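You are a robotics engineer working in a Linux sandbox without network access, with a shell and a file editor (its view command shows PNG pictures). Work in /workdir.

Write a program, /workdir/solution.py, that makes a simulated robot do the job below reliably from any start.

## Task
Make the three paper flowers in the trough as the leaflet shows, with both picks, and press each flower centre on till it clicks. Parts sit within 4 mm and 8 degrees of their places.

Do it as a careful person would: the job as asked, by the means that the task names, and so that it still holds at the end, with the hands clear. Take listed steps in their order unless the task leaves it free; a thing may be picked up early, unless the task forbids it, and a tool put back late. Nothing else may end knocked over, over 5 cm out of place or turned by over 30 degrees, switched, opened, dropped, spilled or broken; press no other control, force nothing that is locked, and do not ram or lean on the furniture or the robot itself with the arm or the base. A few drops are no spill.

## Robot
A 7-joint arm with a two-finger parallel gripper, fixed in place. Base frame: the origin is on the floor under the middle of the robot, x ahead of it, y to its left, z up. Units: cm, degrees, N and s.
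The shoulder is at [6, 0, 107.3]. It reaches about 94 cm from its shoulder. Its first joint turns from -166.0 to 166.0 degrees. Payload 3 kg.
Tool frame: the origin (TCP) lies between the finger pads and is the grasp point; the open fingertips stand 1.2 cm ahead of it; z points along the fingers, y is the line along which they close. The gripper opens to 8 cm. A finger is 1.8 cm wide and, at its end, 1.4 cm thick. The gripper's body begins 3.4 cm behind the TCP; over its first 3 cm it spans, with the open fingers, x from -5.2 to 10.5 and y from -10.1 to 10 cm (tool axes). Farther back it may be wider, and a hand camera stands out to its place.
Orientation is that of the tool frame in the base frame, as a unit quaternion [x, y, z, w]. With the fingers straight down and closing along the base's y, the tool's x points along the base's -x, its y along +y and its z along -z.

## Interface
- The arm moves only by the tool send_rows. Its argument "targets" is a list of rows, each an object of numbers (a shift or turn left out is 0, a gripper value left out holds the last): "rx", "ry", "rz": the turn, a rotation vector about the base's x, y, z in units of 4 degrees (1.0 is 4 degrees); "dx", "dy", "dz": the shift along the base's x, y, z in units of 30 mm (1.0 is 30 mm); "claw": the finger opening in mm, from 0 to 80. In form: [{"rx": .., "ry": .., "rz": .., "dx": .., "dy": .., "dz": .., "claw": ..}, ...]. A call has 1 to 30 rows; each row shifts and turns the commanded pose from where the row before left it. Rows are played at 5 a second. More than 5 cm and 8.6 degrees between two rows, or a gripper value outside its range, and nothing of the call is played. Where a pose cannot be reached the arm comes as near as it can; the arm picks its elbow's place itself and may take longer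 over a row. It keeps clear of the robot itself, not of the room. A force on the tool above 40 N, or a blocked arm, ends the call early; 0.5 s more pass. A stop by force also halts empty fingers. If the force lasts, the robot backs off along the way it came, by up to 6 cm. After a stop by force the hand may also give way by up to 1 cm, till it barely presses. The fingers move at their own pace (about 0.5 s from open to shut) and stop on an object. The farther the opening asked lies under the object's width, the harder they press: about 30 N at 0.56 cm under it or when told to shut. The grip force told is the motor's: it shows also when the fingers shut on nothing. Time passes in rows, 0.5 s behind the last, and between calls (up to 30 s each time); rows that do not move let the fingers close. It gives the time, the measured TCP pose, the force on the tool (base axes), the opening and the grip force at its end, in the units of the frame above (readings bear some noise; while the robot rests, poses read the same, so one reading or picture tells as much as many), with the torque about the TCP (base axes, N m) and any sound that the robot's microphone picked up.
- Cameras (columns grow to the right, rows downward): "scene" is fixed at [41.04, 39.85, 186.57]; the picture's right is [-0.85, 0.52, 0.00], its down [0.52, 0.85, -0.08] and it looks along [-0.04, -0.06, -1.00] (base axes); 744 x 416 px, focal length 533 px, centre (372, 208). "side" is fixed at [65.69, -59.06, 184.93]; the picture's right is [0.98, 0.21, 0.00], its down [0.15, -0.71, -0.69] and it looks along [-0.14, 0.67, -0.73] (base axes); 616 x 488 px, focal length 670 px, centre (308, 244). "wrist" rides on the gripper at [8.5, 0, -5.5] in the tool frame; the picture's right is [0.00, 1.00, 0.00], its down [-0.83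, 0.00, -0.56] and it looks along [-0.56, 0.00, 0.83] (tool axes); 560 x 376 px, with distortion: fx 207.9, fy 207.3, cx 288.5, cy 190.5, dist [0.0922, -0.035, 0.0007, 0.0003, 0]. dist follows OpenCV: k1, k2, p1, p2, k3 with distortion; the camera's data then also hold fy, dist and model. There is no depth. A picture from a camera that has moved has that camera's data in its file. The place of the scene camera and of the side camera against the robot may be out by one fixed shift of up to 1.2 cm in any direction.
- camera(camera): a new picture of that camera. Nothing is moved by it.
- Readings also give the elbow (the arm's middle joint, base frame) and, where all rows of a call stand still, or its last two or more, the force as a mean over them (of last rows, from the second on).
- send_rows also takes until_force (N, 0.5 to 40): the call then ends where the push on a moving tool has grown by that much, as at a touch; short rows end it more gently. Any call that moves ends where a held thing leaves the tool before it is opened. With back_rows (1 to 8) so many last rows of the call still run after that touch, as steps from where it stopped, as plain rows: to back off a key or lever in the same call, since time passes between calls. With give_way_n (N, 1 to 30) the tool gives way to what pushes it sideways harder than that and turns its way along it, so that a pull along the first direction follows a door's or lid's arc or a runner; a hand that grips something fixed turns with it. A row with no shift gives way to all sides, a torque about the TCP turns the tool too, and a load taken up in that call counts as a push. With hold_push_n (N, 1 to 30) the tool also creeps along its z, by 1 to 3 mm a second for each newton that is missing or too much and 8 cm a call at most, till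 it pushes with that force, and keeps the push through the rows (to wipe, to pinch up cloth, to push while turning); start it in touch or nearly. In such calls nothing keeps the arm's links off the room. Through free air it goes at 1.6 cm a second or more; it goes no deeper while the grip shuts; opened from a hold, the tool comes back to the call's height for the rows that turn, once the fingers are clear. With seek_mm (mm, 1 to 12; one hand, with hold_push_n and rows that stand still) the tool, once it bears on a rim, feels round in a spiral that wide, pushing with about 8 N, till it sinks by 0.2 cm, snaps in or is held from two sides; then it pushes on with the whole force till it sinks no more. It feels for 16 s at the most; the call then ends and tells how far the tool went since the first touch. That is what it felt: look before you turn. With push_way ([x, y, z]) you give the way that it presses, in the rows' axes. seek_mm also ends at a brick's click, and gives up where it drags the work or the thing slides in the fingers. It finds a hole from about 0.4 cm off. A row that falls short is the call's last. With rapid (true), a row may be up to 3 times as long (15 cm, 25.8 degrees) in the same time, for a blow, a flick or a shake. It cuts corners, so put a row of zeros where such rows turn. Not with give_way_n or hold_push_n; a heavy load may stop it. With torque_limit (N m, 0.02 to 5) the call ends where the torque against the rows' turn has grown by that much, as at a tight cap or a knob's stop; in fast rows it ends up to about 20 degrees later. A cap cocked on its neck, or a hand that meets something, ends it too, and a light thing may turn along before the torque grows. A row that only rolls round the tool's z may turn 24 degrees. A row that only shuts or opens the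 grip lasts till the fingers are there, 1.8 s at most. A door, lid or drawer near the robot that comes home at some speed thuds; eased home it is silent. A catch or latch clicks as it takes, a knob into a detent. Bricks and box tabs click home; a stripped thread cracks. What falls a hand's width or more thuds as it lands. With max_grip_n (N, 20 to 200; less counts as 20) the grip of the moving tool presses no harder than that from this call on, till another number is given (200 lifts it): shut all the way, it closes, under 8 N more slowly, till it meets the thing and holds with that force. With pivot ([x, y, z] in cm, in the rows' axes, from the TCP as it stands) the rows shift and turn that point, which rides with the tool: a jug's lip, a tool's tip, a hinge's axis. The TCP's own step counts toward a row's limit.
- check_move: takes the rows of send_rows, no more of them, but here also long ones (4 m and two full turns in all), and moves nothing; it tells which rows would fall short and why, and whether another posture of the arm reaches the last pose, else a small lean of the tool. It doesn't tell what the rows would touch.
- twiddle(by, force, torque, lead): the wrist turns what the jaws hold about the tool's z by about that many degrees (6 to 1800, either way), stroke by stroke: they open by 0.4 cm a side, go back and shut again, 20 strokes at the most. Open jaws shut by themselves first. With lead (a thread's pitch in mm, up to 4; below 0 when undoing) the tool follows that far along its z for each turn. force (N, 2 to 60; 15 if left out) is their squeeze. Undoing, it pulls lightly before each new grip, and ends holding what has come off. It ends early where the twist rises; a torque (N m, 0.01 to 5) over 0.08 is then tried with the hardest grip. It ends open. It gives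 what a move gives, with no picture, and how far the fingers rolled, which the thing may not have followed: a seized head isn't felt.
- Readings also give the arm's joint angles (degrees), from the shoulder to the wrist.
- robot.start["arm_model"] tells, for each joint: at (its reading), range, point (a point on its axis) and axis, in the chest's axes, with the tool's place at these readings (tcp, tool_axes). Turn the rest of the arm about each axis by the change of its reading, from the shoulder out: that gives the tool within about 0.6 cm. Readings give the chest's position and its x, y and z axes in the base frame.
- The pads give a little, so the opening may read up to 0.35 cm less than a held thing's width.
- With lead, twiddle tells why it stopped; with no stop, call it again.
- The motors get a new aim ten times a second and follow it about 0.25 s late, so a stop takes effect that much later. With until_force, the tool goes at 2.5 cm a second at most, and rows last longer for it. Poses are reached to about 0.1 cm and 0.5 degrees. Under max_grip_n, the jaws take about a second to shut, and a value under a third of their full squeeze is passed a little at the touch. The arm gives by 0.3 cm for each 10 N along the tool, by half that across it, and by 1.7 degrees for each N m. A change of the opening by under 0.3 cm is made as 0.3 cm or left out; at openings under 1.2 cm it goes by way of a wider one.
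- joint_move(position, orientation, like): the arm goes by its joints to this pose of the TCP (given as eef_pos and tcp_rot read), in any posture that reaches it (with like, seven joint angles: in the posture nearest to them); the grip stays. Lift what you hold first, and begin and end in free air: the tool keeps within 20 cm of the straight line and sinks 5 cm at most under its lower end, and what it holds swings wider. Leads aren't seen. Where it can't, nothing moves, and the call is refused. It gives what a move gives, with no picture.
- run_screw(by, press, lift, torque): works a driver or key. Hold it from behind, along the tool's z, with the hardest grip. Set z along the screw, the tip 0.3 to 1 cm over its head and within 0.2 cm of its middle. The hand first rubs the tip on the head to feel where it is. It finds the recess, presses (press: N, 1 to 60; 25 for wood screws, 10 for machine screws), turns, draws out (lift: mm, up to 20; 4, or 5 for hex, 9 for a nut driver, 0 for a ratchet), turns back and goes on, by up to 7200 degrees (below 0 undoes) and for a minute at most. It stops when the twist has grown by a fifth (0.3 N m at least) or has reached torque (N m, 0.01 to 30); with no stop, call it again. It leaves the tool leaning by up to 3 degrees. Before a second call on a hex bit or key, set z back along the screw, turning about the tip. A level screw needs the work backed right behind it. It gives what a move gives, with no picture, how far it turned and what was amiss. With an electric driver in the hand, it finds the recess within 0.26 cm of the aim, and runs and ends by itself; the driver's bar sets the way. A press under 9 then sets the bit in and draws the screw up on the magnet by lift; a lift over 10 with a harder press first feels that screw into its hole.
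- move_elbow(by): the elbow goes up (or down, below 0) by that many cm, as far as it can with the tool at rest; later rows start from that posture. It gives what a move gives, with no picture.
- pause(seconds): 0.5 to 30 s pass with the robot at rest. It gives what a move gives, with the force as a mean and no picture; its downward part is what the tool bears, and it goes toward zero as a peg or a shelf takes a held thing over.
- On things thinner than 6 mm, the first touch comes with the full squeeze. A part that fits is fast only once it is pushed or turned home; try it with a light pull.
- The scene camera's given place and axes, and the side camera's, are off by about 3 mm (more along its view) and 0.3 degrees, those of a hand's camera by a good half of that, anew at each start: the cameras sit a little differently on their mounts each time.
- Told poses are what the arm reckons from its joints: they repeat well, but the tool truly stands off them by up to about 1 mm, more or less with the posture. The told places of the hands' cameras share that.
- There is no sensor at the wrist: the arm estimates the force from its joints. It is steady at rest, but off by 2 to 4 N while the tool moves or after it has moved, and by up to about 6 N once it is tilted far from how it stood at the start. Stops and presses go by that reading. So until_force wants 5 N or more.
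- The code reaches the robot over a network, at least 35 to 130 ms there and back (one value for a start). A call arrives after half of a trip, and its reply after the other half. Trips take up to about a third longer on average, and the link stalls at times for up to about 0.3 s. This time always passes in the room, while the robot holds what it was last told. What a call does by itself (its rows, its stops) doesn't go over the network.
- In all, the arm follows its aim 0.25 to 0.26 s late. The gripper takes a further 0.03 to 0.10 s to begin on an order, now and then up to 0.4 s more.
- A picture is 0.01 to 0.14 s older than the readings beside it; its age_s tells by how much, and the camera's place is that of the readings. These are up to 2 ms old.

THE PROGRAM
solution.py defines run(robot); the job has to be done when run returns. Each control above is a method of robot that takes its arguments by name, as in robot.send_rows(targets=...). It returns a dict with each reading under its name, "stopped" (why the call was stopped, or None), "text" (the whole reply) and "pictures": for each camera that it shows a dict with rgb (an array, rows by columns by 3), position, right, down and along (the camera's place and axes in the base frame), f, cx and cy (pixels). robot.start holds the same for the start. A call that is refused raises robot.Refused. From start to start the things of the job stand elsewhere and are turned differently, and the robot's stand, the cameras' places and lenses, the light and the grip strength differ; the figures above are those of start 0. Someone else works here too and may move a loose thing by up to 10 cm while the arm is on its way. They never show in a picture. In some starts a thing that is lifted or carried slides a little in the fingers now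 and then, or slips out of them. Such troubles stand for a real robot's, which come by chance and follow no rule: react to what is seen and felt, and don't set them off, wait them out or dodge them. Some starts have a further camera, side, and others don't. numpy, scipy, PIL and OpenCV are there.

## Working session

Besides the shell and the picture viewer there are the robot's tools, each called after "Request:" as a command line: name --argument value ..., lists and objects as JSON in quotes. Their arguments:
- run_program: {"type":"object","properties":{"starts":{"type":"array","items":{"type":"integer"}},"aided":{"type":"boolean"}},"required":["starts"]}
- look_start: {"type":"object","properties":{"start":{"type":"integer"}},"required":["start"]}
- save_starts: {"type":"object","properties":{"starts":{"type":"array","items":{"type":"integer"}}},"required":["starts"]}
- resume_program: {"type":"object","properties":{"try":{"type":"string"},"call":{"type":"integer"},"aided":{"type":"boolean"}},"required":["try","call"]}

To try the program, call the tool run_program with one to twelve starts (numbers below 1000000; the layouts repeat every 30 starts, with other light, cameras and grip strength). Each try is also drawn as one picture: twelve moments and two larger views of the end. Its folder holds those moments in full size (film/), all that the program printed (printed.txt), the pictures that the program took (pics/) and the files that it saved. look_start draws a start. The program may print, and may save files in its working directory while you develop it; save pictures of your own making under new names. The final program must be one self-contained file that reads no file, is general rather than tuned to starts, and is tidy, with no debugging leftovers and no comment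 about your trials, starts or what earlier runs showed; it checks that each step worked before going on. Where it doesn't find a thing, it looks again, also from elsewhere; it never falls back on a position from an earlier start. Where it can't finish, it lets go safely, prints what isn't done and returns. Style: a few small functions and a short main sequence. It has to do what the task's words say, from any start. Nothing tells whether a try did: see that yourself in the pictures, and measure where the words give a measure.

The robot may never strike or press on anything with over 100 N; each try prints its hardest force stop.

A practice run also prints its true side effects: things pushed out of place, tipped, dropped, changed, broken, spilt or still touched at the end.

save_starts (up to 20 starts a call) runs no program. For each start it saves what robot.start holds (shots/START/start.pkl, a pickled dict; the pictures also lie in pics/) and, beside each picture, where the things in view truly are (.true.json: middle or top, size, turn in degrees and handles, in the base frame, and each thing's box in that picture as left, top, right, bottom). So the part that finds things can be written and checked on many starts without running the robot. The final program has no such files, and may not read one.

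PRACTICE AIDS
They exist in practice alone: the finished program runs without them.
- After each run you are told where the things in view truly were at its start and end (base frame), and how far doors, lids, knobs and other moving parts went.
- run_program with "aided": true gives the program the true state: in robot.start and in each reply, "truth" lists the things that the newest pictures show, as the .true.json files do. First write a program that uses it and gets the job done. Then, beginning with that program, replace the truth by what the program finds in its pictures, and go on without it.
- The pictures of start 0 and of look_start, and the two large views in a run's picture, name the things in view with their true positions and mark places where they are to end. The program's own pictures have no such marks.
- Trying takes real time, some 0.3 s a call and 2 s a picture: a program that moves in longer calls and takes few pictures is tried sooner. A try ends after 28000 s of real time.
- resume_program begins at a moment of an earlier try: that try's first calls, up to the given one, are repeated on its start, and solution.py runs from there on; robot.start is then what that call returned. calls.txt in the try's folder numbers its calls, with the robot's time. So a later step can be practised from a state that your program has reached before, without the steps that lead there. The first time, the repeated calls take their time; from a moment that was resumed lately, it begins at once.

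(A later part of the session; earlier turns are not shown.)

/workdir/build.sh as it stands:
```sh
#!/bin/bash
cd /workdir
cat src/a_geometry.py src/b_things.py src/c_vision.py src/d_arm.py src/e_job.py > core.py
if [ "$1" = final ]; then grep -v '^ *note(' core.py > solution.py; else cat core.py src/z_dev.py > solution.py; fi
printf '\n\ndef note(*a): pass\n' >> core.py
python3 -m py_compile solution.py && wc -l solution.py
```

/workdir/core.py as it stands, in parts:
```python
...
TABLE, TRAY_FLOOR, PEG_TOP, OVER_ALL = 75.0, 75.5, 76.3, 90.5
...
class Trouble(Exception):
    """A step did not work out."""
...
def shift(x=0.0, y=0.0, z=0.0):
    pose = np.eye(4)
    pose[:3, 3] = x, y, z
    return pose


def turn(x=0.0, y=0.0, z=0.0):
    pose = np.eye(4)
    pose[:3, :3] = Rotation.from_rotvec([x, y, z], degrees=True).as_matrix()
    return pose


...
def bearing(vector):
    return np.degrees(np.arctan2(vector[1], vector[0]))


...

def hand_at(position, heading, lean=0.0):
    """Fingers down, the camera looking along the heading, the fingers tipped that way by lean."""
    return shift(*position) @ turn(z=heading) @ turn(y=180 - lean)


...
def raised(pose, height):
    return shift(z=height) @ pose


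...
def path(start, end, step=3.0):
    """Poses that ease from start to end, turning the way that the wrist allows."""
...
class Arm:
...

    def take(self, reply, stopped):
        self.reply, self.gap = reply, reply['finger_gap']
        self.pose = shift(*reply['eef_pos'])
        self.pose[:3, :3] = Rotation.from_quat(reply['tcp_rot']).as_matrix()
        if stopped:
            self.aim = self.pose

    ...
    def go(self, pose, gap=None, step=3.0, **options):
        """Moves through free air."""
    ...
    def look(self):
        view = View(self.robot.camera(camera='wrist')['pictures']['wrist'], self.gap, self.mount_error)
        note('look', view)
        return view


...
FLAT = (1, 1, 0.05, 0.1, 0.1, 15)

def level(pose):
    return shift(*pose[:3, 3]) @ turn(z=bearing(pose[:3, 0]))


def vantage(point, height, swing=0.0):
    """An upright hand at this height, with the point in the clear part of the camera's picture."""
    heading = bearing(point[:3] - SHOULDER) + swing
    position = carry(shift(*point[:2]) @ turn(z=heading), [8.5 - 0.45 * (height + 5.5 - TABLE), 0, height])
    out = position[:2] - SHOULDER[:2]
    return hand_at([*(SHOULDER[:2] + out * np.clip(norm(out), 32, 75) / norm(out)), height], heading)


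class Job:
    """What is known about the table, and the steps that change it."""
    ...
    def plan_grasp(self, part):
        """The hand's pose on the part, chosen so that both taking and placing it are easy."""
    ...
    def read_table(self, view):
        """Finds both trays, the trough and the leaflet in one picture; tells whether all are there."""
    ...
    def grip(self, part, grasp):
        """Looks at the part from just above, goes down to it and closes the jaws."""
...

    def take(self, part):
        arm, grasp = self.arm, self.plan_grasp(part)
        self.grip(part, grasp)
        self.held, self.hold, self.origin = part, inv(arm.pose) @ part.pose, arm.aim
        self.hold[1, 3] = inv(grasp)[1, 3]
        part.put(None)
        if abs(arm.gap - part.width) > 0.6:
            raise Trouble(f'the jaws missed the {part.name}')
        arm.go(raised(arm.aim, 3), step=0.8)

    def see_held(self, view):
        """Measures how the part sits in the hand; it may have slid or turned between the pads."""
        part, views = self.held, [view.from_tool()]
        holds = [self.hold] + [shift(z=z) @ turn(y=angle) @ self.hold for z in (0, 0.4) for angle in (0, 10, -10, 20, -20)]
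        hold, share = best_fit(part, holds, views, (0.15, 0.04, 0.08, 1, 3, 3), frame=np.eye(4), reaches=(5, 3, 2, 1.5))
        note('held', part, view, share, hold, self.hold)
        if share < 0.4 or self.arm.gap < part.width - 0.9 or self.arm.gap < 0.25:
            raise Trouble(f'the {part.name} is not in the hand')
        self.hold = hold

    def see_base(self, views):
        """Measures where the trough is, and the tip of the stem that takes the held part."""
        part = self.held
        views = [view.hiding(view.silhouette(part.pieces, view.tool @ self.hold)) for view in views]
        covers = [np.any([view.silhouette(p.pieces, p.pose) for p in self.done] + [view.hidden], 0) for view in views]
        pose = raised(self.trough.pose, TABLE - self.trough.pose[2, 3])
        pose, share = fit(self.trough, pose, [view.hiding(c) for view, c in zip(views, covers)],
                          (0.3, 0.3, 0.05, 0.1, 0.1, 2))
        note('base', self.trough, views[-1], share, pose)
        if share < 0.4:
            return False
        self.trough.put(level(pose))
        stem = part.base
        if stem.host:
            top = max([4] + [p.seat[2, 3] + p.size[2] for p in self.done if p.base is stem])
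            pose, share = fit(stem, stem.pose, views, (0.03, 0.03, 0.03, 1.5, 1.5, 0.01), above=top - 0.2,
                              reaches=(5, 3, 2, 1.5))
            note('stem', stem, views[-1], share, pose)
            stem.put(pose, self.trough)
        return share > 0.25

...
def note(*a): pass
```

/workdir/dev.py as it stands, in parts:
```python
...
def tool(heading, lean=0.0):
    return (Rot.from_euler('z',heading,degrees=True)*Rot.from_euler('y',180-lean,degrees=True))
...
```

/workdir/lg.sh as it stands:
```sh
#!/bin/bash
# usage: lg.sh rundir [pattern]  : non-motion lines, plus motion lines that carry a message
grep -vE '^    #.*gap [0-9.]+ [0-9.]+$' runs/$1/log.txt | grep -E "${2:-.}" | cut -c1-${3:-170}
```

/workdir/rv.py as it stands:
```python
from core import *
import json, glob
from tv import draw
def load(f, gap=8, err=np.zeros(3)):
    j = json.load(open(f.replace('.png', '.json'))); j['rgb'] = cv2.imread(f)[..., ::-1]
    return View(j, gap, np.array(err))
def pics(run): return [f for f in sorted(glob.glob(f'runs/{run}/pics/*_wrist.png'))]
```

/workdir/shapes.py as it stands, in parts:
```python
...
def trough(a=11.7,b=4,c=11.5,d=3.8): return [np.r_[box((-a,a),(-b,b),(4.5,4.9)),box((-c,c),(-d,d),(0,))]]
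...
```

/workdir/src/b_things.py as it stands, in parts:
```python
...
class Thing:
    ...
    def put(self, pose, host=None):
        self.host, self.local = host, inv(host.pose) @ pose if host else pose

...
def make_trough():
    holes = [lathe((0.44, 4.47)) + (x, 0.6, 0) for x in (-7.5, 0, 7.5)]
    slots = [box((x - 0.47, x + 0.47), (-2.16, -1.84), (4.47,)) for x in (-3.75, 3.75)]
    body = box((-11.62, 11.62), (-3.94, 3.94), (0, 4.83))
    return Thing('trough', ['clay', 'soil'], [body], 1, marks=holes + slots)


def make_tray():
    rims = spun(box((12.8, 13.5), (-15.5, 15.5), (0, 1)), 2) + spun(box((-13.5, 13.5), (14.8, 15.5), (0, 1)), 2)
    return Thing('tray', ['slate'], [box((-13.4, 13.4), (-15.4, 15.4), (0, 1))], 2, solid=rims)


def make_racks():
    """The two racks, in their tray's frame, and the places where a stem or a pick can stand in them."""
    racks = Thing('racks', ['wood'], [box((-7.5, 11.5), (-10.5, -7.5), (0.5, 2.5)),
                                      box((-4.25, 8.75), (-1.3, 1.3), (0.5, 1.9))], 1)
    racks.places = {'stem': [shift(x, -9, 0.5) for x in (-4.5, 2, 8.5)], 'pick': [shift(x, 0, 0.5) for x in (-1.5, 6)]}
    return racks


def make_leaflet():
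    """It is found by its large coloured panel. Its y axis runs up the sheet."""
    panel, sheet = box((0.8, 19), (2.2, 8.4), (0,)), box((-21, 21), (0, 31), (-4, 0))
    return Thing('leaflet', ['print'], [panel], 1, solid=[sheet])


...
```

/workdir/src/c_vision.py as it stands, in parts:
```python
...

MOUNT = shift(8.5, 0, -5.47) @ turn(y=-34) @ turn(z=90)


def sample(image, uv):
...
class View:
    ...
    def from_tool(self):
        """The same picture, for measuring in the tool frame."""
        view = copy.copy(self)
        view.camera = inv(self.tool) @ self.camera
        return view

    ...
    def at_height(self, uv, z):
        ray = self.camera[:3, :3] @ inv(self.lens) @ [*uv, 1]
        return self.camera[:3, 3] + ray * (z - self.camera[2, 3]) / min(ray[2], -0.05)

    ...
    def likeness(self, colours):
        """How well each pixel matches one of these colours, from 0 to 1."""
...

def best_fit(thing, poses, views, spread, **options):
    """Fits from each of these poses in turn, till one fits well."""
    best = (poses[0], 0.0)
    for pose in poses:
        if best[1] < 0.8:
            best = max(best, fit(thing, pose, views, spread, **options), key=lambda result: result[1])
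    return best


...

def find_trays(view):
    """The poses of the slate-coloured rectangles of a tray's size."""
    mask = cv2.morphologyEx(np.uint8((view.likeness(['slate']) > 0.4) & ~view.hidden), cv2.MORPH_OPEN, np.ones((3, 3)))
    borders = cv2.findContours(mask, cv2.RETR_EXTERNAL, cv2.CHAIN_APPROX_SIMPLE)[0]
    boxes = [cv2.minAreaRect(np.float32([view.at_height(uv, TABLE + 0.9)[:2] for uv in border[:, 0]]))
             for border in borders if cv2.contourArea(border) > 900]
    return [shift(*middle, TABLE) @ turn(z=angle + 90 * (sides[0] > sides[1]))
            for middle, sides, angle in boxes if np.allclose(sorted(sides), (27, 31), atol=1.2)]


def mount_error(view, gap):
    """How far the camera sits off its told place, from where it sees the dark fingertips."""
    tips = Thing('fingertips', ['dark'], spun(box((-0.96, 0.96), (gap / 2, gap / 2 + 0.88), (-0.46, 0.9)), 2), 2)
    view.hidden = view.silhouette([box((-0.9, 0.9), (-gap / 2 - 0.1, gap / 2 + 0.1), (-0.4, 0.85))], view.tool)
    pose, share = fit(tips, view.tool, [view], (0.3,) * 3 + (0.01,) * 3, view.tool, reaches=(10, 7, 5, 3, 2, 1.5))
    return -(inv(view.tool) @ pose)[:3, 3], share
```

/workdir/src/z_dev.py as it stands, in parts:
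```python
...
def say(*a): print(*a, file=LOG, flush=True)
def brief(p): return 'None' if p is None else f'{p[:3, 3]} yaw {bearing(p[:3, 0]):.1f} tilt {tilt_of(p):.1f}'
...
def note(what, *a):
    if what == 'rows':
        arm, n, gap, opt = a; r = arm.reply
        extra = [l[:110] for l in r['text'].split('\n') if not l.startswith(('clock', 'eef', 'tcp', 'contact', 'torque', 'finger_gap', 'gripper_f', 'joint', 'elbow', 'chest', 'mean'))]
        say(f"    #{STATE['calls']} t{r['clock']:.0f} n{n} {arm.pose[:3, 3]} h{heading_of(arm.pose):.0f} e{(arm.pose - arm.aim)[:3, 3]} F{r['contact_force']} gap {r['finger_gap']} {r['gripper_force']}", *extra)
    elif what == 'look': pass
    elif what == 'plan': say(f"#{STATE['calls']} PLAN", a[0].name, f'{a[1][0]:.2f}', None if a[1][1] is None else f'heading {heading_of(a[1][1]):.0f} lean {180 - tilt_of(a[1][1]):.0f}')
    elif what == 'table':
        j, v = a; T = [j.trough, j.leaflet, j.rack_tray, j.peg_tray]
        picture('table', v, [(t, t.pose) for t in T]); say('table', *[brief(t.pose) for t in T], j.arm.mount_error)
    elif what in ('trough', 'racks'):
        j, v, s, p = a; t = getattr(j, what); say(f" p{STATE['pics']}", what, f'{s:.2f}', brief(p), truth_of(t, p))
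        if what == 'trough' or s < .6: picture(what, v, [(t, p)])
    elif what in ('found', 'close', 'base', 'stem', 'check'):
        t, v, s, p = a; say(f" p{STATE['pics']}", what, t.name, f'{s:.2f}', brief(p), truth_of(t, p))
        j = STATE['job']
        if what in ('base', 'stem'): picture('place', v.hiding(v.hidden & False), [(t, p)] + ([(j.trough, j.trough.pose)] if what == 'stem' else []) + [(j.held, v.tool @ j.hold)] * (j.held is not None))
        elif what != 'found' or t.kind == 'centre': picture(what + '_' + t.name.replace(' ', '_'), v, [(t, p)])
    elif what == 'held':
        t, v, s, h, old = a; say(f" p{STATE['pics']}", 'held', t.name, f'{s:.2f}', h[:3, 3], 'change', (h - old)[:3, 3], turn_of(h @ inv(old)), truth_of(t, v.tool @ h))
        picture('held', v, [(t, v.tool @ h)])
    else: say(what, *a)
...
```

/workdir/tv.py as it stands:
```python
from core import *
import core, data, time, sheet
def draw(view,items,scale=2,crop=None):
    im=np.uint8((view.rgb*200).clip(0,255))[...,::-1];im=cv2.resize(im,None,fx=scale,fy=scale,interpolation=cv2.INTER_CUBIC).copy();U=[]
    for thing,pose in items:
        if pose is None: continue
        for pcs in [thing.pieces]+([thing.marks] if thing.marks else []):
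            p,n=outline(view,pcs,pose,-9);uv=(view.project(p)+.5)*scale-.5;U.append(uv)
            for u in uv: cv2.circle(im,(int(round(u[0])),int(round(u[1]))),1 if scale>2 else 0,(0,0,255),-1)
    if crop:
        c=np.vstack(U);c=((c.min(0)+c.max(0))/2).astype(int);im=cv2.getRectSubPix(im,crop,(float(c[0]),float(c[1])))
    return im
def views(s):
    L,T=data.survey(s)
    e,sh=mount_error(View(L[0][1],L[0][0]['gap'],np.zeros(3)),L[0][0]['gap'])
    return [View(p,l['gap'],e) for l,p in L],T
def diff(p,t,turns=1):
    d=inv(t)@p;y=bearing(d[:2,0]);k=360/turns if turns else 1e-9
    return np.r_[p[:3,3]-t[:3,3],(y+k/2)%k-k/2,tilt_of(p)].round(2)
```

View /workdir/tmp/s.png

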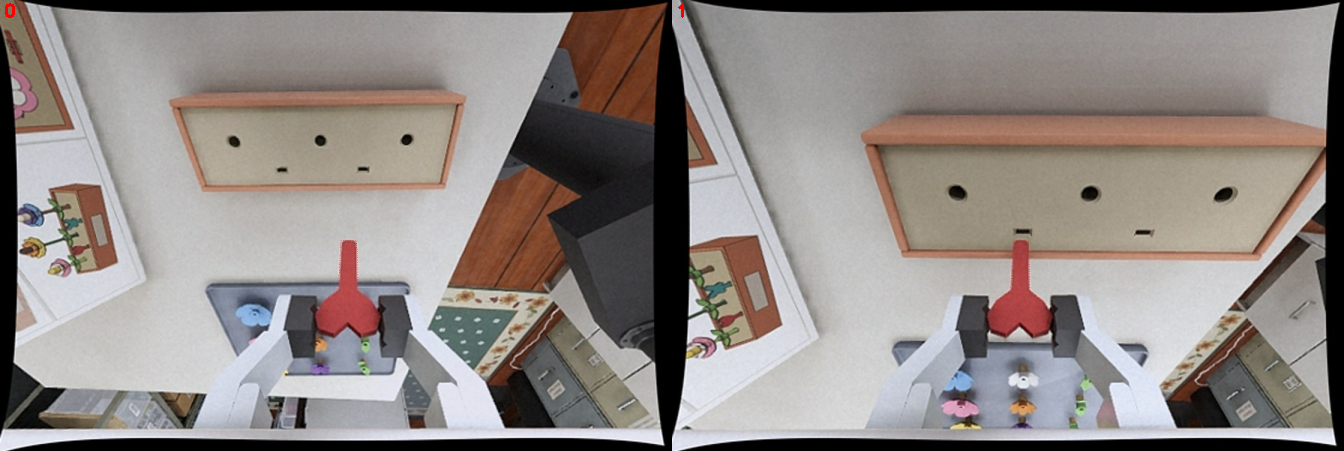

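```bash
cd /workdir && cat > tmp/t.py <<'E'
import sys; sys.path.insert(0, '.')
from rv import *
for f in pics('024_start0')[1:]:
    v = load(f); e = mount_error(v, 8); v = load(f, 8, e[0]); T = find_trays(v); print(f, e, len(T))
    if f.endswith('004_wrist.png') or f.endswith('005_wrist.png'):
        mask = cv2.morphologyEx(np.uint8((v.likeness(['slate']) > 0.4) & ~v.hidden), cv2.MORPH_OPEN, np.ones((3, 3)))
        cv2.imwrite('tmp/s.png', np.hstack([np.uint8((v.rgb*200).clip(0,255))[..., ::-1], np.dstack([mask*255]*3)]))
        if len(T) == 2:
            job = Job.__new__(Job); job.trough, job.leaflet, job.racks = make_trough(), make_leaflet(), make_racks(); job.rack_tray, job.peg_tray = make_tray(), make_tray()
            print(job.read_table(v), job.trough.local, job.leaflet.local)
E
python3 tmp/t.py
```

```text
runs/024_start0/pics/003_wrist.png (array([ 0.02131986, -0.12150863,  0.10236923]), np.float64(0.98)) 1
runs/024_start0/pics/004_wrist.png (array([ 0.02150267, -0.12152646,  0.10242728]), np.float64(0.98)) 1
runs/024_start0/pics/008_wrist.png (array([ 0.01995015, -0.12033758,  0.10268981]), np.float64(0.9725957568238178)) 1
runs/024_start0/pics/009_wrist.png (array([ 0.0208408 , -0.12031435,  0.10249952]), np.float64(0.9722853491931326)) 1
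runs/024_start0/pics/012_wrist.png (array([ 0.0232173 , -0.11999272,  0.1016755 ]), np.float64(0.944883728755845)) 1
runs/024_start0/pics/013_wrist.png (array([ 0.02218097, -0.12006434,  0.10227924]), np.float64(0.9463215174194839)) 1
runs/024_start0/pics/016_wrist.png (array([ 0.01753374, -0.11607105,  0.10467972]), np.float64(0.89017462881075)) 1
runs/024_start0/pics/017_wrist.png (array([ 0.01773161, -0.11599198,  0.10519762]), np.float64(0.8888910322305229)) 1
runs/024_start0/pics/021_wrist.png (array([ 0.0263995 , -0.12166959,  0.09874555]), np.float64(0.9325049575355518)) 1
runs/024_start0/pics/022_wrist.png (array([ 0.02726467, -0.12161788,  0.09854505]), np.float64(0.9228538970277969)) 1
```

View /workdir/tmp/s.png

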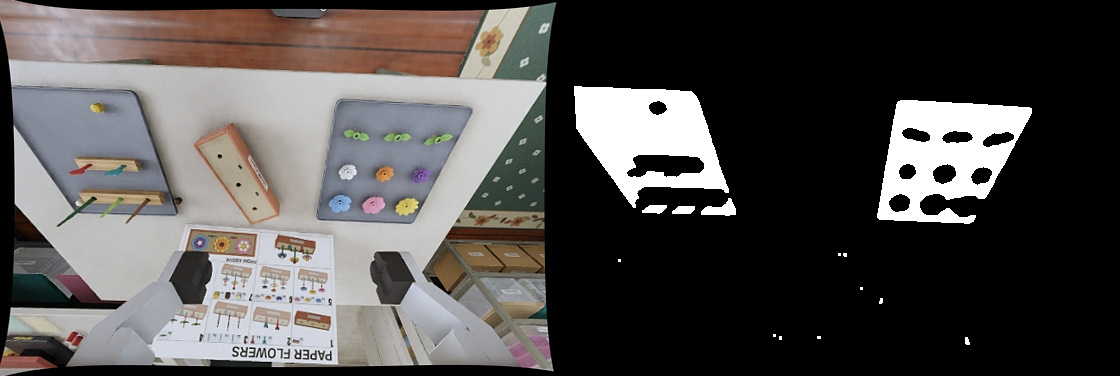

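```bash
cd /workdir && cat > ed.py <<'E'
def sub(f, a, b, n=1):
    f = f if '/' in f else {'a': 'src/a_geometry.py', 'b': 'src/b_things.py', 'c': 'src/c_vision.py', 'd': 'src/d_arm.py', 'e': 'src/e_job.py', 'z': 'src/z_dev.py'}[f]
    s = open(f).read(); assert s.count(a) >= 1, (f, a); open(f, 'w').write(s.replace(a, b) if n == 0 else s.replace(a, b, n))
def between(f, a, b, new):
    f = f if '/' in f else {'a': 'src/a_geometry.py', 'b': 'src/b_things.py', 'c': 'src/c_vision.py', 'd': 'src/d_arm.py', 'e': 'src/e_job.py', 'z': 'src/z_dev.py'}[f]
    s = open(f).read(); i = s.index(a); j = s.index(b, i + 1) if b else len(s); open(f, 'w').write(s[:i] + new + s[j:])
E
python3 - <<'E'
from ed import *
between('c', 'def find_trays', 'def mount_error', '''def find_trays(view):
    """The poses of the trays, each begun from the rectangle round a large slate-coloured patch."""
    mask = cv2.morphologyEx(np.uint8((view.likeness(['slate']) > 0.4) & ~view.hidden), cv2.MORPH_OPEN, np.ones((3, 3)))
    borders = cv2.findContours(mask, cv2.RETR_EXTERNAL, cv2.CHAIN_APPROX_SIMPLE)[0]
    boxes = [cv2.minAreaRect(np.float32([view.at_height(uv, TABLE + 0.9)[:2] for uv in border[:, 0]]))
             for border in borders if cv2.contourArea(border) > 900]
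    tray, poses = make_tray(), []
    for middle, _, angle in [rectangle for rectangle in boxes if 18 < min(rectangle[1]) and max(rectangle[1]) < 36]:
        starts = [shift(*middle, TABLE) @ turn(z=angle + spin) @ shift(x, y)
                  for x, y in ((0, 0), (0, 2), (0, -2), (2, 0), (-2, 0)) for spin in (0, 90)]
        pose, share = best_fit(tray, starts, [view], FLAT)
        note('tray', share, pose)
        poses += [level(pose)] * int(share > 0.55)
    return poses


''')
between('e', 'FLAT = ', 'def vantage', '')
sub('c', "MOUNT = shift(8.5, 0, -5.47) @ turn(y=-34) @ turn(z=90)\n", "MOUNT = shift(8.5, 0, -5.47) @ turn(y=-34) @ turn(z=90)\nFLAT = (1, 1, 0.05, 0.1, 0.1, 15)\n")
sub('a', "def hand_at(", """def level(pose):
    return shift(*pose[:3, 3]) @ turn(z=bearing(pose[:3, 0]))


def hand_at(""")
sub('z', "    elif what == 'look': pass", "    elif what == 'look': pass\n    elif what == 'tray':\n        if a[0] < .7: say('tray', f'{a[0]:.2f}', brief(a[1]))")
E
./build.sh; cat > tmp/t.py <<'E'
import sys; sys.path.insert(0, '.')
from rv import *
import core, time, tv
L = []
core.note = lambda w, *a: L.append(f'{a[0]:.2f}:{a[1][0,3]:.1f},{a[1][1,3]:.1f},{bearing(a[1][:2,0])%180:.0f}') if w == 'tray' else None
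V = [(f[5:], load(f)) for r in ('024_start0', '024_start1', '024_start2', '024_start3') for f in pics(r)[2:(11 if r[-1] == '0' else 5):(2 if r[-1] == '0' else 1)]]
for s in 30, 33, 37, 41, 51, 59: V += [(s, v) for v in tv.views(s)[0][:3]]
for n, v in V:
    L.clear(); t = time.time(); find_trays(v); print(n, v.tool[:3, 3].round(), L, round(time.time() - t, 2))
E
python3 tmp/t.py
```

```text
1036 solution.py
024_start0/pics/004_wrist.png [ 32.  28. 113.] ['0.91:26.7,53.7,134', '0.77:72.3,7.1,135'] 0.08
024_start0/pics/009_wrist.png [ 32.  28. 122.] ['0.94:26.6,53.7,134', '0.79:72.2,7.3,135'] 0.07
024_start0/pics/013_wrist.png [ 39.  35. 120.] ['0.92:26.6,53.9,134', '0.89:72.3,7.3,135'] 0.03
024_start0/pics/017_wrist.png [ 25.  35. 120.] ['0.97:26.7,53.7,134', '0.80:72.6,7.0,135'] 0.07
024_start0/pics/022_wrist.png [ 40.  21. 120.] ['0.88:72.3,7.3,135', '0.93:26.7,53.8,134'] 0.03
024_start1/pics/004_wrist.png [ 32.  28. 113.] ['0.94:24.3,63.4,141', '0.89:70.0,19.5,139'] 0.03
024_start1/pics/007_wrist.png [46. 36. 97.] ['0.89:70.4,19.2,139', '0.42:25.7,62.2,141'] 0.08
024_start1/pics/009_wrist.png [ 65.  18. 101.] ['0.88:70.1,19.5,139'] 0.02
024_start2/pics/004_wrist.png [ 29.  30. 113.] ['0.95:24.9,62.5,139', '0.83:67.8,17.5,130'] 0.06
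024_start2/pics/007_wrist.png [44. 37. 97.] ['0.87:25.0,62.7,139', '0.78:67.8,16.7,130'] 0.08
024_start2/pics/009_wrist.png [ 62.  16. 101.] ['0.87:67.8,17.5,130'] 0.02
024_start3/pics/004_wrist.png [ 33.  27. 113.] ['0.84:31.7,58.4,135', '0.85:71.8,13.7,134'] 0.03
024_start3/pics/007_wrist.png [ 33.  27. 122.] ['0.90:31.7,58.5,135', '0.82:71.9,13.7,134'] 0.03
024_start3/pics/008_wrist.png [ 33.  27. 122.] ['0.88:31.7,58.4,135', '0.83:71.9,13.7,134'] 0.03
30 [ 34.  26. 112.] ['0.79:72.7,7.1,135', '0.93:27.1,53.7,134'] 0.08
30 [ 51.  32. 100.] ['0.82:72.8,7.0,135'] 0.04
30 [51. 32. 90.] [] 0.01
33 [ 35.  25. 112.] ['0.80:72.1,13.9,134', '0.87:31.2,59.0,135'] 0.03
33 [ 54.  40. 100.] ['0.86:31.5,58.9,135'] 0.02
33 [54. 40. 90.] ['0.74:31.4,58.9,135'] 0.06
37 [ 27.  31. 112.] ['0.93:21.7,69.0,135', '0.83:65.4,22.1,147'] 0.03
37 [ 45.  47. 100.] ['0.89:21.8,69.3,135'] 0.02
37 [45. 47. 90.] ['1.00:21.8,69.3,135'] 0.02
41 [ 44.   5. 112.] ['0.92:62.8,25.4,89', '0.74:61.4,-35.8,90'] 0.07
41 [ 62.  -3. 100.] ['0.91:62.9,25.6,89'] 0.02
41 [62. -3. 90.] ['0.77:62.9,25.6,89'] 0.07
51 [ 34.  26. 112.] ['0.84:30.4,52.9,134', '0.75:71.2,8.3,136'] 0.08
51 [ 49.  37. 100.] ['0.91:30.3,53.3,135'] 0.02
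51 [49. 38. 90.] ['0.77:30.0,53.5,135'] 0.06
59 [ 37.  22. 112.] ['0.85:84.5,11.9,134', '0.97:42.8,53.6,130'] 0.03
59 [ 64.  34. 100.] ['0.90:43.0,53.5,130'] 0.02
59 [64. 34. 90.] ['0.79:43.0,53.6,130'] 0.07
```

```bash
cd /workdir && python3 - <<'E'
from ed import *
between('e', '    def take(self', '    def see_base', '''    def take(self, part):
        """Grips the part and sees how it sits in the hand, while its height is still known; then lifts it."""
        arm, grasp = self.arm, self.plan_grasp(part)
        self.grip(part, grasp)
        self.held, self.hold, self.origin = part, inv(arm.pose) @ part.pose, arm.aim
        self.hold[1, 3] = inv(grasp)[1, 3]
        part.put(None)
        self.see_held(arm.look(), (0.15, 0.04, 0.005, 1, 2, 3), 2.5 if part.base is self.trough else -9)
        arm.go(raised(arm.aim, 3), step=0.8)

    def see_held(self, view, spread=(0.005, 0.04, 0.2, 1, 3, 3), above=-9):
        """Measures how the part sits in the hand, where it may slide down or swivel between the pads."""
        part, pads = self.held, shift(z=0.6)
        holds = [shift(z=z) @ pads @ turn(y=angle) @ inv(pads) @ self.hold
                 for z in (0, 0.3, 0.6, -0.3) for angle in (0, 10, -10, 20, -20)]
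        hold, share = best_fit(part, holds, [view.from_tool()], spread, 0.6, frame=pads, above=above, reaches=(5, 3, 2, 1.5))
        note('held', part, view, share, hold, self.hold)
        if share < 0.4 or self.arm.gap < max(part.width - 0.7, 0.3):
            raise Trouble(f'the {part.name} is not in the hand')
        self.hold = hold

''')
sub('c', "def best_fit(thing, poses, views, spread, **options):", "def best_fit(thing, poses, views, spread, enough=0.8, **options):")
sub('c', "if best[1] < 0.8:", "if best[1] < enough:")
sub('c', "till one fits well.", "till one fits well enough.")
E
./build.sh; cat > st.py <<'E'
"""Summary of runs: troubles, and the part poses at the end are judged from the log."""
import sys, glob, re
for d in sorted(sum([glob.glob('runs/' + a + '*') for a in sys.argv[1:]], [])):
    L = open(d + '/log.txt').read().split('\n')
    print(d, '|', ' '.join(l[5:].replace(' ', '_', 1) + ';' for l in L if l.startswith('sits') and (abs(float(l.split()[-1])) > 2.5 or abs(float(l.split()[-2])) > 0.15)))
    for l in L:
        if 'crack' in l or 'thud' in l or 'left the tool' in l: print('   ', l.strip()[:150])
E
```

```text
1037 solution.py
```

Request:
run_program --starts '[1,2]' --aided true

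```text
start 1: the program ran to its end; ended at 479 s after 349 calls; force stops 0; side effects: none; picture: runs/025_start1/film.png
truly, at the start (base frame, cm): flower trough middle [48.9, 38.6, 77.4], turned -129.0 degrees; short stem middle [74.5, 27.7, 79.9], turned -41.0 degrees; leaf pair middle [25.1, 51.4, 76.7], turned -49.0 degrees; large petal ring middle [29.6, 70.3, 76.9], turned -39.0 degrees; small petal ring middle [30.5, 58.0, 76.8], turned -39.0 degrees; long stem middle [79.3, 23.4, 81.4], turned -41.0 degrees; leaf pair middle [18.6, 56.8, 76.7], turned -34.0 degrees; large petal ring middle [23.0, 75.7, 76.9], turned -39.0 degrees; small petal ring middle [23.9, 63.4, 76.8], turned -39.0 degrees; medium stem middle [69.6, 32.0, 80.6], turned -41.0 degrees; leaf pair middle [12.0, 62.1, 76.7], turned -19.0 degrees; large petal ring middle [36.3, 64.9, 76.9], turned -39.0 degrees; small petal ring middle [17.4, 68.7, 76.8], turned -39.0 degrees; heart pick middle [71.1, 18.7, 78.3], turned -41.0 degrees; butterfly pick middle [65.5, 23.6, 78.3], turned -41.0 degrees; flower centre middle [80.3, 14.2, 76.3], turned 88.0 degrees
truly, at the end (base frame, cm): flower trough middle [48.9, 38.6, 77.4], turned -129.0 degrees; short stem middle [54.2, 44.1, 81.5], turned -24.0 degrees; leaf pair middle [54.2, 44.1, 81.6], turned -87.0 degrees; large petal ring middle [54.3, 44.1, 83.9], turned -129.0 degrees; small petal ring middle [30.5, 58.0, 76.8], turned -39.0 degrees; long stem middle [49.3, 38.3, 83.0], turned -29.0 degrees; leaf pair middle [49.3, 38.3, 81.5], turned -99.0 degrees; large petal ring middle [52.1, 42.6, 80.8], turned 150.0 degrees; small petal ring middle [23.9, 63.4, 76.8], turned -39.0 degrees; medium stem middle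 [44.6, 32.5, 82.2], turned -39.0 degrees; leaf pair middle [44.6, 32.4, 81.5], turned -107.0 degrees; large petal ring middle [36.3, 64.9, 76.9], turned -39.0 degrees; small petal ring middle [17.4, 68.7, 76.8], turned -39.0 degrees; heart pick middle [49.6, 42.8, 80.0], turned 51.0 degrees; butterfly pick middle [44.9, 37.0, 79.9], turned 51.0 degrees; flower centre middle [80.3, 14.2, 76.3], turned 88.0 degrees
Trying again: the green leaves did not go in
Trying again: the green leaves did not go in
Trying again: the yellow ring is not in its place
Trying again: the yellow ring was not found
Trying again: the yellow ring was not found
Trying again: the yellow ring was not found
Trying again: the yellow ring was not found
Trying again: the yellow ring was not found
Not done (the yellow ring could not be set): yellow ring, blue ring, white ring, orange ring, purple ring, yellow centre, brown centre, cream centre
calls 349 pics 101 cpu 18 done 9

start 2: the program ran to its end; ended at 305 s after 229 calls; force stops 0; side effects: none; picture: runs/025_start2/film.png
truly, at the start (base frame, cm): flower trough middle [46.2, 40.2, 77.4], turned 167.0 degrees; short stem middle [73.3, 25.0, 79.9], turned -50.0 degrees; leaf pair middle [25.3, 50.4, 76.7], turned -51.0 degrees; large petal ring middle [30.4, 69.2, 76.9], turned -41.0 degrees; small petal ring middle [30.9, 56.8, 76.8], turned -41.0 degrees; long stem middle [77.5, 20.0, 81.4], turned -50.0 degrees; leaf pair middle [18.9, 56.0, 76.7], turned -36.0 degrees; large petal ring middle [24.0, 74.8, 76.9], turned -41.0 degrees; small petal ring middle [24.5, 62.4, 76.8], turned -41.0 degrees; medium stem middle [69.1, 30.0, 80.6], turned -50.0 degrees; leaf pair middle [12.5, 61.6, 76.7], turned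 -21.0 degrees; large petal ring middle [36.9, 63.6, 76.9], turned -41.0 degrees; small petal ring middle [18.2, 68.0, 76.8], turned -41.0 degrees; heart pick middle [68.7, 16.5, 78.3], turned -50.0 degrees; butterfly pick middle [63.9, 22.2, 78.3], turned -50.0 degrees; flower centre middle [75.1, 12.7, 76.3], turned 161.0 degrees
truly, at the end (base frame, cm): flower trough middle [46.2, 40.2, 77.4], turned 167.0 degrees; short stem middle [56.8, 40.3, 80.2], turned -56.0 degrees; leaf pair middle [25.3, 50.4, 76.7], turned -51.0 degrees; large petal ring middle [30.4, 69.2, 76.9], turned -41.0 degrees; small petal ring middle [30.9, 56.8, 76.8], turned -41.0 degrees; long stem middle [46.1, 39.6, 83.0], turned -28.0 degrees; leaf pair middle [18.9, 56.0, 76.7], turned -36.0 degrees; large petal ring middle [24.0, 74.8, 76.9], turned -41.0 degrees; small petal ring middle [24.5, 62.4, 76.8], turned -41.0 degrees; medium stem middle [38.8, 41.3, 82.2], turned 5.0 degrees; leaf pair middle [12.5, 61.6, 76.7], turned -21.0 degrees; large petal ring middle [36.9, 63.6, 76.9], turned -41.0 degrees; small petal ring middle [18.2, 68.0, 76.8], turned -41.0 degrees; heart pick middle [50.4, 41.3, 79.9], turned -13.0 degrees; butterfly pick middle [43.0, 43.0, 79.9], turned -13.0 degrees; flower centre middle [75.1, 12.7, 76.3], turned 161.0 degrees
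Trying again: the light green stem is not down
Trying again: the light green stem did not go in
Trying again: the light green stem did not go in
Trying again: the light green stem did not go in
Trying again: the light green stem did not go in
Trying again: the light green stem did not go in
Not done (the light green stem could not be set): light green stem, green leaves, green leaves, green leaves, pink ring, yellow ring, blue ring, white ring, orange ring, purple ring, yellow centre, brown centre, cream centre
calls 229 pics 61 cpu 8 done 4
```

```bash
cd /workdir && python3 st.py 025; ./lg.sh 025_start2 . 165 | grep -v found | sed -n '/PLAN light green/,$p' | head -34
```

```text
runs/025_start1 | green_leaves -0.06 2.8;
runs/025_start2 | light_green stem 0.47 0.0;
#117 PLAN light green stem 0.28 heading 56 lean 0
 p34 close light green stem 1.00 [73.37 24.95 75.47] yaw 130.6 tilt 0.5 | err [ 0.05 -0.02 -0.03] yaw 0.0 true tilt 0
 p35 held light green stem 0.90 [-0.02  0.01  6.39] change [-0.01  0.01 -0.  ] [-0.18  0.87  0.01] | err [0.12 0.05 0.01] yaw -0.0 true tilt 1
 p36 held light green stem 0.98 [-0.13  0.04  6.36] change [-0.11  0.03 -0.03] [-0.24 -1.08 -0.15] | err [0.13 0.05 0.05] yaw -0.0 true tilt 1
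 p36 base trough 1.00 [46.34 40.13 75.  ] yaw 167.2 tilt 0.0 | err [ 0.14 -0.07  0.01] yaw 0.2 true tilt 0
 p37 held light green stem 0.90 [-0.13  0.02  6.44] change [-0.01 -0.02  0.08] [ 0.17 -0.07  0.11] | err [ 0.16  0.   -0.02] yaw -0.0 true tilt 0
 p37 base trough 0.99 [46.33 40.15 75.01] yaw 167.2 tilt 0.0 | err [ 0.13 -0.05  0.02] yaw 0.2 true tilt 0
miss [0.01 0.01 0.03] [-0.01  0.5   0.06]
 p38 check light green stem 0.80 [53.48 37.88 77.58] yaw 167.5 tilt 2.3 | err [-0.04 -0.24  0.48] yaw -0.0 true tilt 0
sits light green stem 0.47 0.0
TROUBLE the light green stem is not down
#141 PLAN light green stem 0.49 heading 33 lean 0
 p39 close light green stem 0.92 [53.32 37.79 77.58] yaw 166.9 tilt 2.3 | err [-0.23 -0.3   0.48] yaw 0.0 true tilt 0
 p40 held light green stem 0.65 [-0.02 -0.08  6.4 ] change [ 0.04 -0.08 -0.  ] [0.73 0.46 0.09] | err [-0.3  -0.31  0.52] yaw -0.0 true tilt 0
 p41 held light green stem 0.95 [-0.42 -0.03  6.59] change [-0.39  0.05  0.19] [-0.43 -3.88 -0.31] | err [-0.32 -0.23  0.33] yaw -0.0 true tilt 1
 p41 base trough 1.00 [46.34 40.13 75.  ] yaw 167.1 tilt 0.0 | err [ 0.14 -0.07  0.01] yaw 0.1 true tilt 0
 p42 held light green stem 0.83 [-0.38 -0.06  6.6 ] change [ 0.03 -0.03  0.01] [0.16 0.32 0.2 ] | err [-0.26 -0.19  0.31] yaw 0.0 true tilt 4
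 p42 base trough 0.98 [46.33 40.15 75.01] yaw 167.2 tilt 0.0 | err [ 0.13 -0.05  0.03] yaw 0.2 true tilt 0
miss [-0.04  0.01 -0.1 ] [0.13 0.06 0.28]
    #160 t223 n10 [53.47 37.94 85.24] h32 e[0. 0. 0.] F[0.3, 0.4, -0.4] gap 0.61 18.9 stopped in row 7: the force on the tool changed by as much as was asked; the co
TROUBLE the light green stem did not go in
 p43 held light green stem 0.79 [-0.28 -0.06  6.56] change [ 0.1  -0.   -0.04] [-0.03  0.95  0.04] | err [-0.2  -0.2   0.34] yaw -0.0 true tilt 5
 p44 held light green stem 0.94 [-0.31 -0.02  6.55] change [-0.02  0.03 -0.01] [-0.19 -0.23 -0.2 ] | err [-0.21 -0.23  0.3 ] yaw -0.0 true tilt 4
 p44 base trough 1.00 [46.34 40.12 75.01] yaw 167.2 tilt 0.0 | err [ 0.14 -0.08  0.02] yaw 0.2 true tilt 0
 p45 held light green stem 0.84 [-0.29 -0.05  6.57] change [ 0.01 -0.03  0.01] [0.19 0.14 0.13] | err [-0.19 -0.23  0.28] yaw 0.0 true tilt 4
 p45 base trough 0.99 [46.33 40.14 75.02] yaw 167.2 tilt 0.0 | err [ 0.13 -0.06  0.03] yaw 0.2 true tilt 0
miss [ 0.    0.02 -0.06] [-0.14  0.03  0.21]
    #172 t236 n9 [53.5  37.88 85.2 ] h32 e[0. 0. 0.] F[0.6, -0.7, 0.4] gap 0.61 19.4 stopped in row 6: the force on the tool changed by as much as was asked; the com
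TROUBLE the light green stem did not go in
 p46 held light green stem 0.77 [-0.27 -0.03  6.59] change [0.02 0.02 0.02] [-0.24  0.24 -0.11] | err [-0.2  -0.21  0.18] yaw 0.0 true tilt 4
 p47 held light green stem 0.92 [-0.22  0.    6.49] change [ 0.05  0.03 -0.1 ] [-0.18  0.46 -0.22] | err [-0.17 -0.21  0.29] yaw 0.0 true tilt 4
 p47 base trough 0.98 [46.36 40.11 74.99] yaw 167.2 tilt 0.0 | err [ 0.16 -0.09  0.01] yaw 0.2 true tilt 0
 p48 held light green stem 0.80 [-0.21 -0.03  6.5 ] change [ 0.01 -0.03  0.01] [0.19 0.07 0.15] | err [-0.26 -0.19  0.29] yaw 0.0 true tilt 4
 p48 base trough 0.96 [46.34 40.14 74.99] yaw 167.2 tilt 0.0 | err [ 0.14 -0.06  0.01] yaw 0.2 true tilt 0
```

```bash
cd /workdir && ./lg.sh 025_start1 . 165 | grep -v -e found -e 'base trough' | sed -n '/PLAN green leaves/,$p' | head -90
```

```text
#143 PLAN green leaves 2.17 heading 131 lean 0
 p41 close green leaves 0.98 [25.27 51.34 76.3 ] yaw 130.8 tilt 0.1 | err [ 0.17 -0.06  0.07] yaw -0.2 true tilt 0
 p42 held green leaves 1.00 [0.15 0.   1.28] change [0.14 0.   0.  ] [ 0.02  0.7  -0.05] | err [ 0.18 -0.2  -0.  ] yaw -0.1 true tilt 0
 p43 held green leaves 0.93 [0.16 0.01 1.28] change [ 0.01  0.   -0.  ] [0.02 0.74 0.33] | err [-0.02 -0.22  0.02] yaw -0.5 true tilt 1
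 p43 stem light green stem 0.84 [54.13 43.98 77.07] yaw -129.3 tilt 0.2 | err [ 0.04 -0.13 -0.03] yaw -0.0 true tilt 0
 p44 held green leaves 0.93 [0.16 0.02 1.25] change [ 0.    0.01 -0.03] [0.18 0.38 0.34] | err [ 0.02 -0.26  0.08] yaw -0.7 true tilt 2
 p44 stem light green stem 0.88 [54.18 43.97 76.96] yaw -129.2 tilt 0.1 | err [ 0.07 -0.12 -0.14] yaw 0.0 true tilt 0
miss [ 0.05  0.04 -0.14] [0.13 0.27 0.45]
 p45 held green leaves 0.93 [0.16 0.02 1.25] change [ 0.  0. -0.] [0.08 0.05 0.  ] | err [-0.04 -0.31  0.08] yaw -0.7 true tilt 2
 p45 stem light green stem 0.90 [54.19 43.97 76.96] yaw -129.2 tilt 0.2 | err [ 0.09 -0.11 -0.14] yaw 0.0 true tilt 0
miss [ 0.02  0.01 -0.04] [0.2  0.34 0.45]
 p46 check green leaves 0.87 [54.17 43.97 80.93] yaw -107.3 tilt 0.8 | err [ 0.06 -0.14 -0.1 ] yaw -0.3 true tilt 0
sits green leaves -0.03 1.9
#169 PLAN green leaves 0.19 heading 146 lean 0
 p48 close green leaves 0.98 [18.69 56.69 76.3 ] yaw 145.8 tilt 0.0 | err [ 0.09 -0.11  0.07] yaw -0.2 true tilt 0
 p49 held green leaves 1.00 [ 0.16 -0.01  1.29] change [ 0.1  -0.01 -0.  ] [-0.1   0.98  0.  ] | err [ 0.16 -0.19  0.  ] yaw -0.3 true tilt 0
 p50 held green leaves 0.91 [0.18 0.02 1.26] change [ 0.01  0.02 -0.03] [0.17 0.95 0.56] | err [-0.06 -0.21  0.07] yaw -0.9 true tilt 1
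 p50 stem dark green stem 0.94 [49.39 38.17 77.1 ] yaw -129.2 tilt 0.1 | err [ 0.08 -0.12 -0.  ] yaw -0.0 true tilt 0
 p51 held green leaves 0.90 [0.18 0.02 1.26] change [ 0.    0.01 -0.  ] [0.15 0.22 0.06] | err [-0.05 -0.23  0.11] yaw -0.4 true tilt 2
 p51 stem dark green stem 0.93 [49.4  38.17 77.05] yaw -129.2 tilt 0.3 | err [ 0.07 -0.13 -0.05] yaw -0.0 true tilt 0
miss [-0.01  0.   -0.08] [-0.29  0.29  0.08]
    #186 t259 n14 [49.46 38.38 87.58] h71 e[0. 0. 0.] F[1.7, -0.9, -0.3] gap 1.35 17.5 stopped in row 10: the force on the tool changed by as much as was asked; the 
 p52 check green leaves 0.82 [49.4  38.12 80.99] yaw -106.4 tilt 0.7 | err [ 0.09 -0.18 -0.03] yaw -0.4 true tilt 0
sits green leaves -0.06 2.8
#194 PLAN green leaves 0.23 heading 161 lean 0
 p54 close green leaves 0.92 [12.12 62.12 76.3 ] yaw 160.8 tilt 0.1 | err [0.12 0.02 0.07] yaw -0.2 true tilt 0
 p55 held green leaves 0.99 [ 0.16 -0.01  1.36] change [ 0.15 -0.01  0.  ] [ 0.02  0.89 -0.  ] | err [ 0.18 -0.11 -0.01] yaw -0.2 true tilt 0
 p56 held green leaves 0.91 [0.17 0.01 1.34] change [ 0.01  0.02 -0.02] [0.07 0.75 0.5 ] | err [-0.06 -0.25  0.07] yaw -0.4 true tilt 1
 p56 stem light brown stem 0.95 [44.68 32.42 77.08] yaw -129.5 tilt 0.1 | err [0.08 0.03 0.03] yaw 0.0 true tilt 0
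 p57 held green leaves 0.89 [0.18 0.02 1.33] change [ 0.    0.01 -0.01] [0.2  0.39 0.25] | err [-0.04 -0.25  0.14] yaw -0.6 true tilt 2
 p57 stem light brown stem 0.92 [44.69 32.39 77.  ] yaw -129.5 tilt 0.3 | err [ 0.07  0.01 -0.05] yaw -0.0 true tilt 0
miss [-0.   -0.02 -0.16] [0.05 0.18 0.3 ]
    #212 t297 n14 [44.72 32.63 88.69] h71 e[0. 0. 0.] F[0.3, -2.2, -1.0] gap 1.35 17.1 stopped in row 6: the force on the tool changed by as much as was asked; the c
TROUBLE the green leaves did not go in
 p58 held green leaves 0.62 [0.38 0.01 0.96] change [ 0.21 -0.01 -0.37] [-0.08 17.25 -0.16] | err [-0.04 -0.25  0.3 ] yaw 2.6 true tilt 31
 p59 held green leaves 0.86 [0.46 0.01 1.09] change [ 0.08 -0.    0.12] [ 0.09 14.37 -0.31] | err [-0.04 -0.29  0.04] yaw 1.8 true tilt 13
 p59 stem light brown stem 0.98 [44.7  32.41 77.1 ] yaw -129.6 tilt 0.3 | err [ 0.07 -0.09  0.05] yaw -0.0 true tilt 0
 p60 held green leaves 0.93 [0.47 0.02 1.07] change [ 0.01  0.01 -0.02] [0.12 0.77 1.42] | err [-0.05 -0.34  0.03] yaw 1.3 true tilt 1
 p60 stem light brown stem 0.96 [44.75 32.44 76.98] yaw -129.6 tilt 0.5 | err [ 0.1  -0.07 -0.07] yaw -0.0 true tilt 0
miss [ 0.01  0.17 -0.18] [ 0.14 -0.76  1.33]
 p61 held green leaves 0.93 [0.47 0.02 1.07] change [0. 0. 0.] [0.05 0.06 0.32] | err [-0.03 -0.33 -0.02] yaw 1.0 true tilt 1
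 p61 stem light brown stem 0.95 [44.72 32.43 77.01] yaw -129.6 tilt 0.3 | err [ 0.09 -0.08 -0.04] yaw 0.0 true tilt 0
miss [-0.   -0.04  0.01] [ 0.16 -0.92  1.6 ]
 p62 held green leaves 0.96 [0.47 0.02 1.07] change [0. 0. 0.] [0.03 0.05 0.14] | err [-0.04 -0.28 -0.02] yaw 0.9 true tilt 1
 p62 stem light brown stem 0.94 [44.71 32.42 77.03] yaw -129.6 tilt 0.3 | err [ 0.09 -0.07 -0.02] yaw 0.0 true tilt 0
miss [0.01 0.01 0.03] [ 0.2  -0.99  1.74]
 p63 held green leaves 0.94 [0.47 0.02 1.07] change [-0. -0. -0.] [ 0.1  -0.    0.43] | err [-0.01 -0.27 -0.02] yaw 0.5 true tilt 1
 p63 stem light brown stem 0.97 [44.7  32.42 77.05] yaw -129.6 tilt 0.4 | err [ 0.07 -0.09  0.  ] yaw 0.0 true tilt 0
miss [ 0.05 -0.13  0.05] [ 0.28 -0.17  0.19]
 p64 held green leaves 0.97 [0.47 0.02 1.07] change [ 0. -0.  0.] [ 0.09  0.06 -0.01] | err [-0.05 -0.34 -0.01] yaw 0.4 true tilt 1
 p64 stem light brown stem 0.94 [44.7  32.42 77.05] yaw -129.6 tilt 0.3 | err [ 0.08 -0.08  0.  ] yaw -0.0 true tilt 0
miss [0.   0.06 0.04] [ 0.37 -0.12  0.22]
    #233 t323 n14 [44.62 32.32 88.47] h73 e[0. 0. 0.] F[1.1, -1.4, 1.2] gap 1.35 17.2 stopped in row 6: the force on the tool changed by as much as was asked; the co
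TROUBLE the green leaves did not go in
 p65 held green leaves 0.89 [0.47 0.01 1.06] change [ 0.01 -0.   -0.01] [ 0.05  0.79 -0.34] | err [-0.09 -0.31  0.04] yaw -0.4 true tilt 1
 p66 held green leaves 0.87 [0.47 0.01 1.06] change [ 0.   -0.01  0.  ] [-0.01  0.03 -0.5 ] | err [-0.02 -0.33 -0.  ] yaw 1.0 true tilt 1
 p66 stem light brown stem 0.96 [44.63 32.35 77.14] yaw -129.6 tilt 1.1 | err [-0.05 -0.21  0.09] yaw 0.0 true tilt 0
 p67 held green leaves 0.87 [0.48 0.   1.06] change [ 0.   -0.01  0.  ] [ 0.04  0.12 -0.34] | err [-0.01 -0.36  0.05] yaw 0.7 true tilt 1
 p67 stem light brown stem 0.94 [44.65 32.33 77.07] yaw -129.6 tilt 0.4 | err [ 0.05 -0.13  0.02] yaw -0.0 true tilt 0
miss [ 0.16  0.27 -0.1 ] [-0.09  0.31 -0.14]
 p68 held green leaves 0.86 [0.47 0.   1.06] change [-0.  0.  0.] [ 0.03 -0.09  0.3 ] | err [-0.01 -0.3  -0.02] yaw 0.5 true tilt 1
 p68 stem light brown stem 0.94 [44.63 32.32 77.07] yaw -129.6 tilt 0.4 | err [ 0.03 -0.15  0.02] yaw 0.0 true tilt 0
miss [ 0.02 -0.12 -0.03] [-0.22  0.19  0.15]
 p69 held green leaves 0.88 [ 0.48 -0.    1.07] change [ 0. -0.  0.] [-0.01  0.05  0.02] | err [-0.09 -0.31 -0.07] yaw 0.4 true tilt 1
 p69 stem light brown stem 0.95 [44.64 32.32 77.05] yaw -129.6 tilt 0.4 | err [ 0.04 -0.14  0.  ] yaw 0.0 true tilt 0
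miss [ 0.03  0.01 -0.  ] [-0.19  0.18  0.18]
    #249 t343 n14 [44.59 32.24 85.93] h72 e[0. 0. 0.] F[2.0, -0.8, 2.5] gap 1.35 17.4 stopped in row 10: the force on the tool changed by as much as was asked; the c
 p70 check green leaves 0.84 [44.67 32.32 81.06] yaw -107.3 tilt 0.5 | err [ 0.07 -0.08  0.03] yaw -0.3 true tilt 0
sits green leaves 0.0 2.3
#257 PLAN pink ring 0.31 heading 111 lean 0
 p72 close pink ring 1.00 [29.71 70.2  76.29] yaw 20.9 tilt 0.1 | err [ 0.11 -0.1  -0.03] yaw -0.1 true tilt 0
 p73 held pink ring 0.95 [0.1  0.   1.32] change [0.08 0.   0.  ] [0.2  0.61 0.39] | err [ 0.08 -0.21 -0.01] yaw -0.5 true tilt 0
 p74 held pink ring 0.93 [ 0.11 -0.03  1.33] change [ 0.   -0.03  0.  ] [-0.39  0.25 -0.99] | err [-0.13 -0.22  0.09] yaw 0.9 true tilt 1
 p74 stem light green stem 0.92 [54.11 43.84 77.11] yaw -129.2 tilt 0.4 | err [-0.   -0.23  0.01] yaw -0.0 true tilt 0
 p75 held pink ring 0.92 [ 0.11 -0.03  1.33] change [-0.  0. -0.] [ 0.2  -0.01 -0.09] | err [-0.1  -0.21  0.11] yaw 0.9 true tilt 1
 p75 stem light green stem 0.95 [54.15 43.93 76.98] yaw -129.2 tilt 0.3 | err [ 0.04 -0.15 -0.12] yaw 0.0 true tilt 0
miss [ 0.04  0.09 -0.14] [ 0.26  0.34 -0.07]
 p76 held pink ring 0.91 [ 0.11 -0.03  1.33] change [ 0.  0. -0.] [-0.    0.03  0.01] | err [-0.07 -0.2   0.09] yaw 0.9 true tilt 1
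 p76 stem light green stem 0.92 [54.15 43.95 76.94] yaw -129.1 tilt 0.2 | err [ 0.05 -0.13 -0.16] yaw -0.0 true tilt 0
miss [ 0.02 -0.01 -0.07] [ 0.26  0.33 -0.05]
 p77 check pink ring 0.99 [54.16 43.99 83.27] yaw -129.8 tilt 2.7 | err [ 0.09 -0.11 -0.05] yaw 0.2 true tilt 3
sits pink ring -0.08 -0.7
#284 PLAN yellow ring 1.22 heading 123 lean 7
 p79 close yellow ring 1.00 [23.19 75.64 76.29] yaw -3.2 tilt 0.2 | err [ 0.19 -0.06 -0.03] yaw -0.2 true tilt 0
 p80 held yellow ring 0.64 [ 0.32 -0.02  1.32] change [ 0.13 -0.02 -0.  ] [0.54 0.75 0.42] | err [ 0.16 -0.16  0.  ] yaw -0.6 true tilt 0
 p81 held yellow ring 0.65 [ 0.33 -0.02  1.33] change [ 0.   -0.    0.02] [-0.44  0.22  0.02] | err [ 0.02 -0.26  0.02] yaw -0.8 true tilt 1
 p81 stem dark green stem 0.94 [49.27 38.14 77.1 ] yaw -129.2 tilt 0.4 | err [-0.02 -0.12 -0.  ] yaw -0.0 true tilt 0
 p82 held yellow ring 0.61 [ 0.33 -0.02  1.33] change [-0.    0.01 -0.01] [-0.5  -0.12 -0.44] | err [ 0.04 -0.31  0.06] yaw 0.3 true tilt 1
 p82 stem dark green stem 0.96 [49.43 38.24 76.9 ] yaw -129.2 tilt 0.5 | err [ 0.15 -0.01 -0.2 ] yaw 0.0 true tilt 0
miss [ 0.13  0.15 -0.29] [-0.54 -0.11 -0.55]
```

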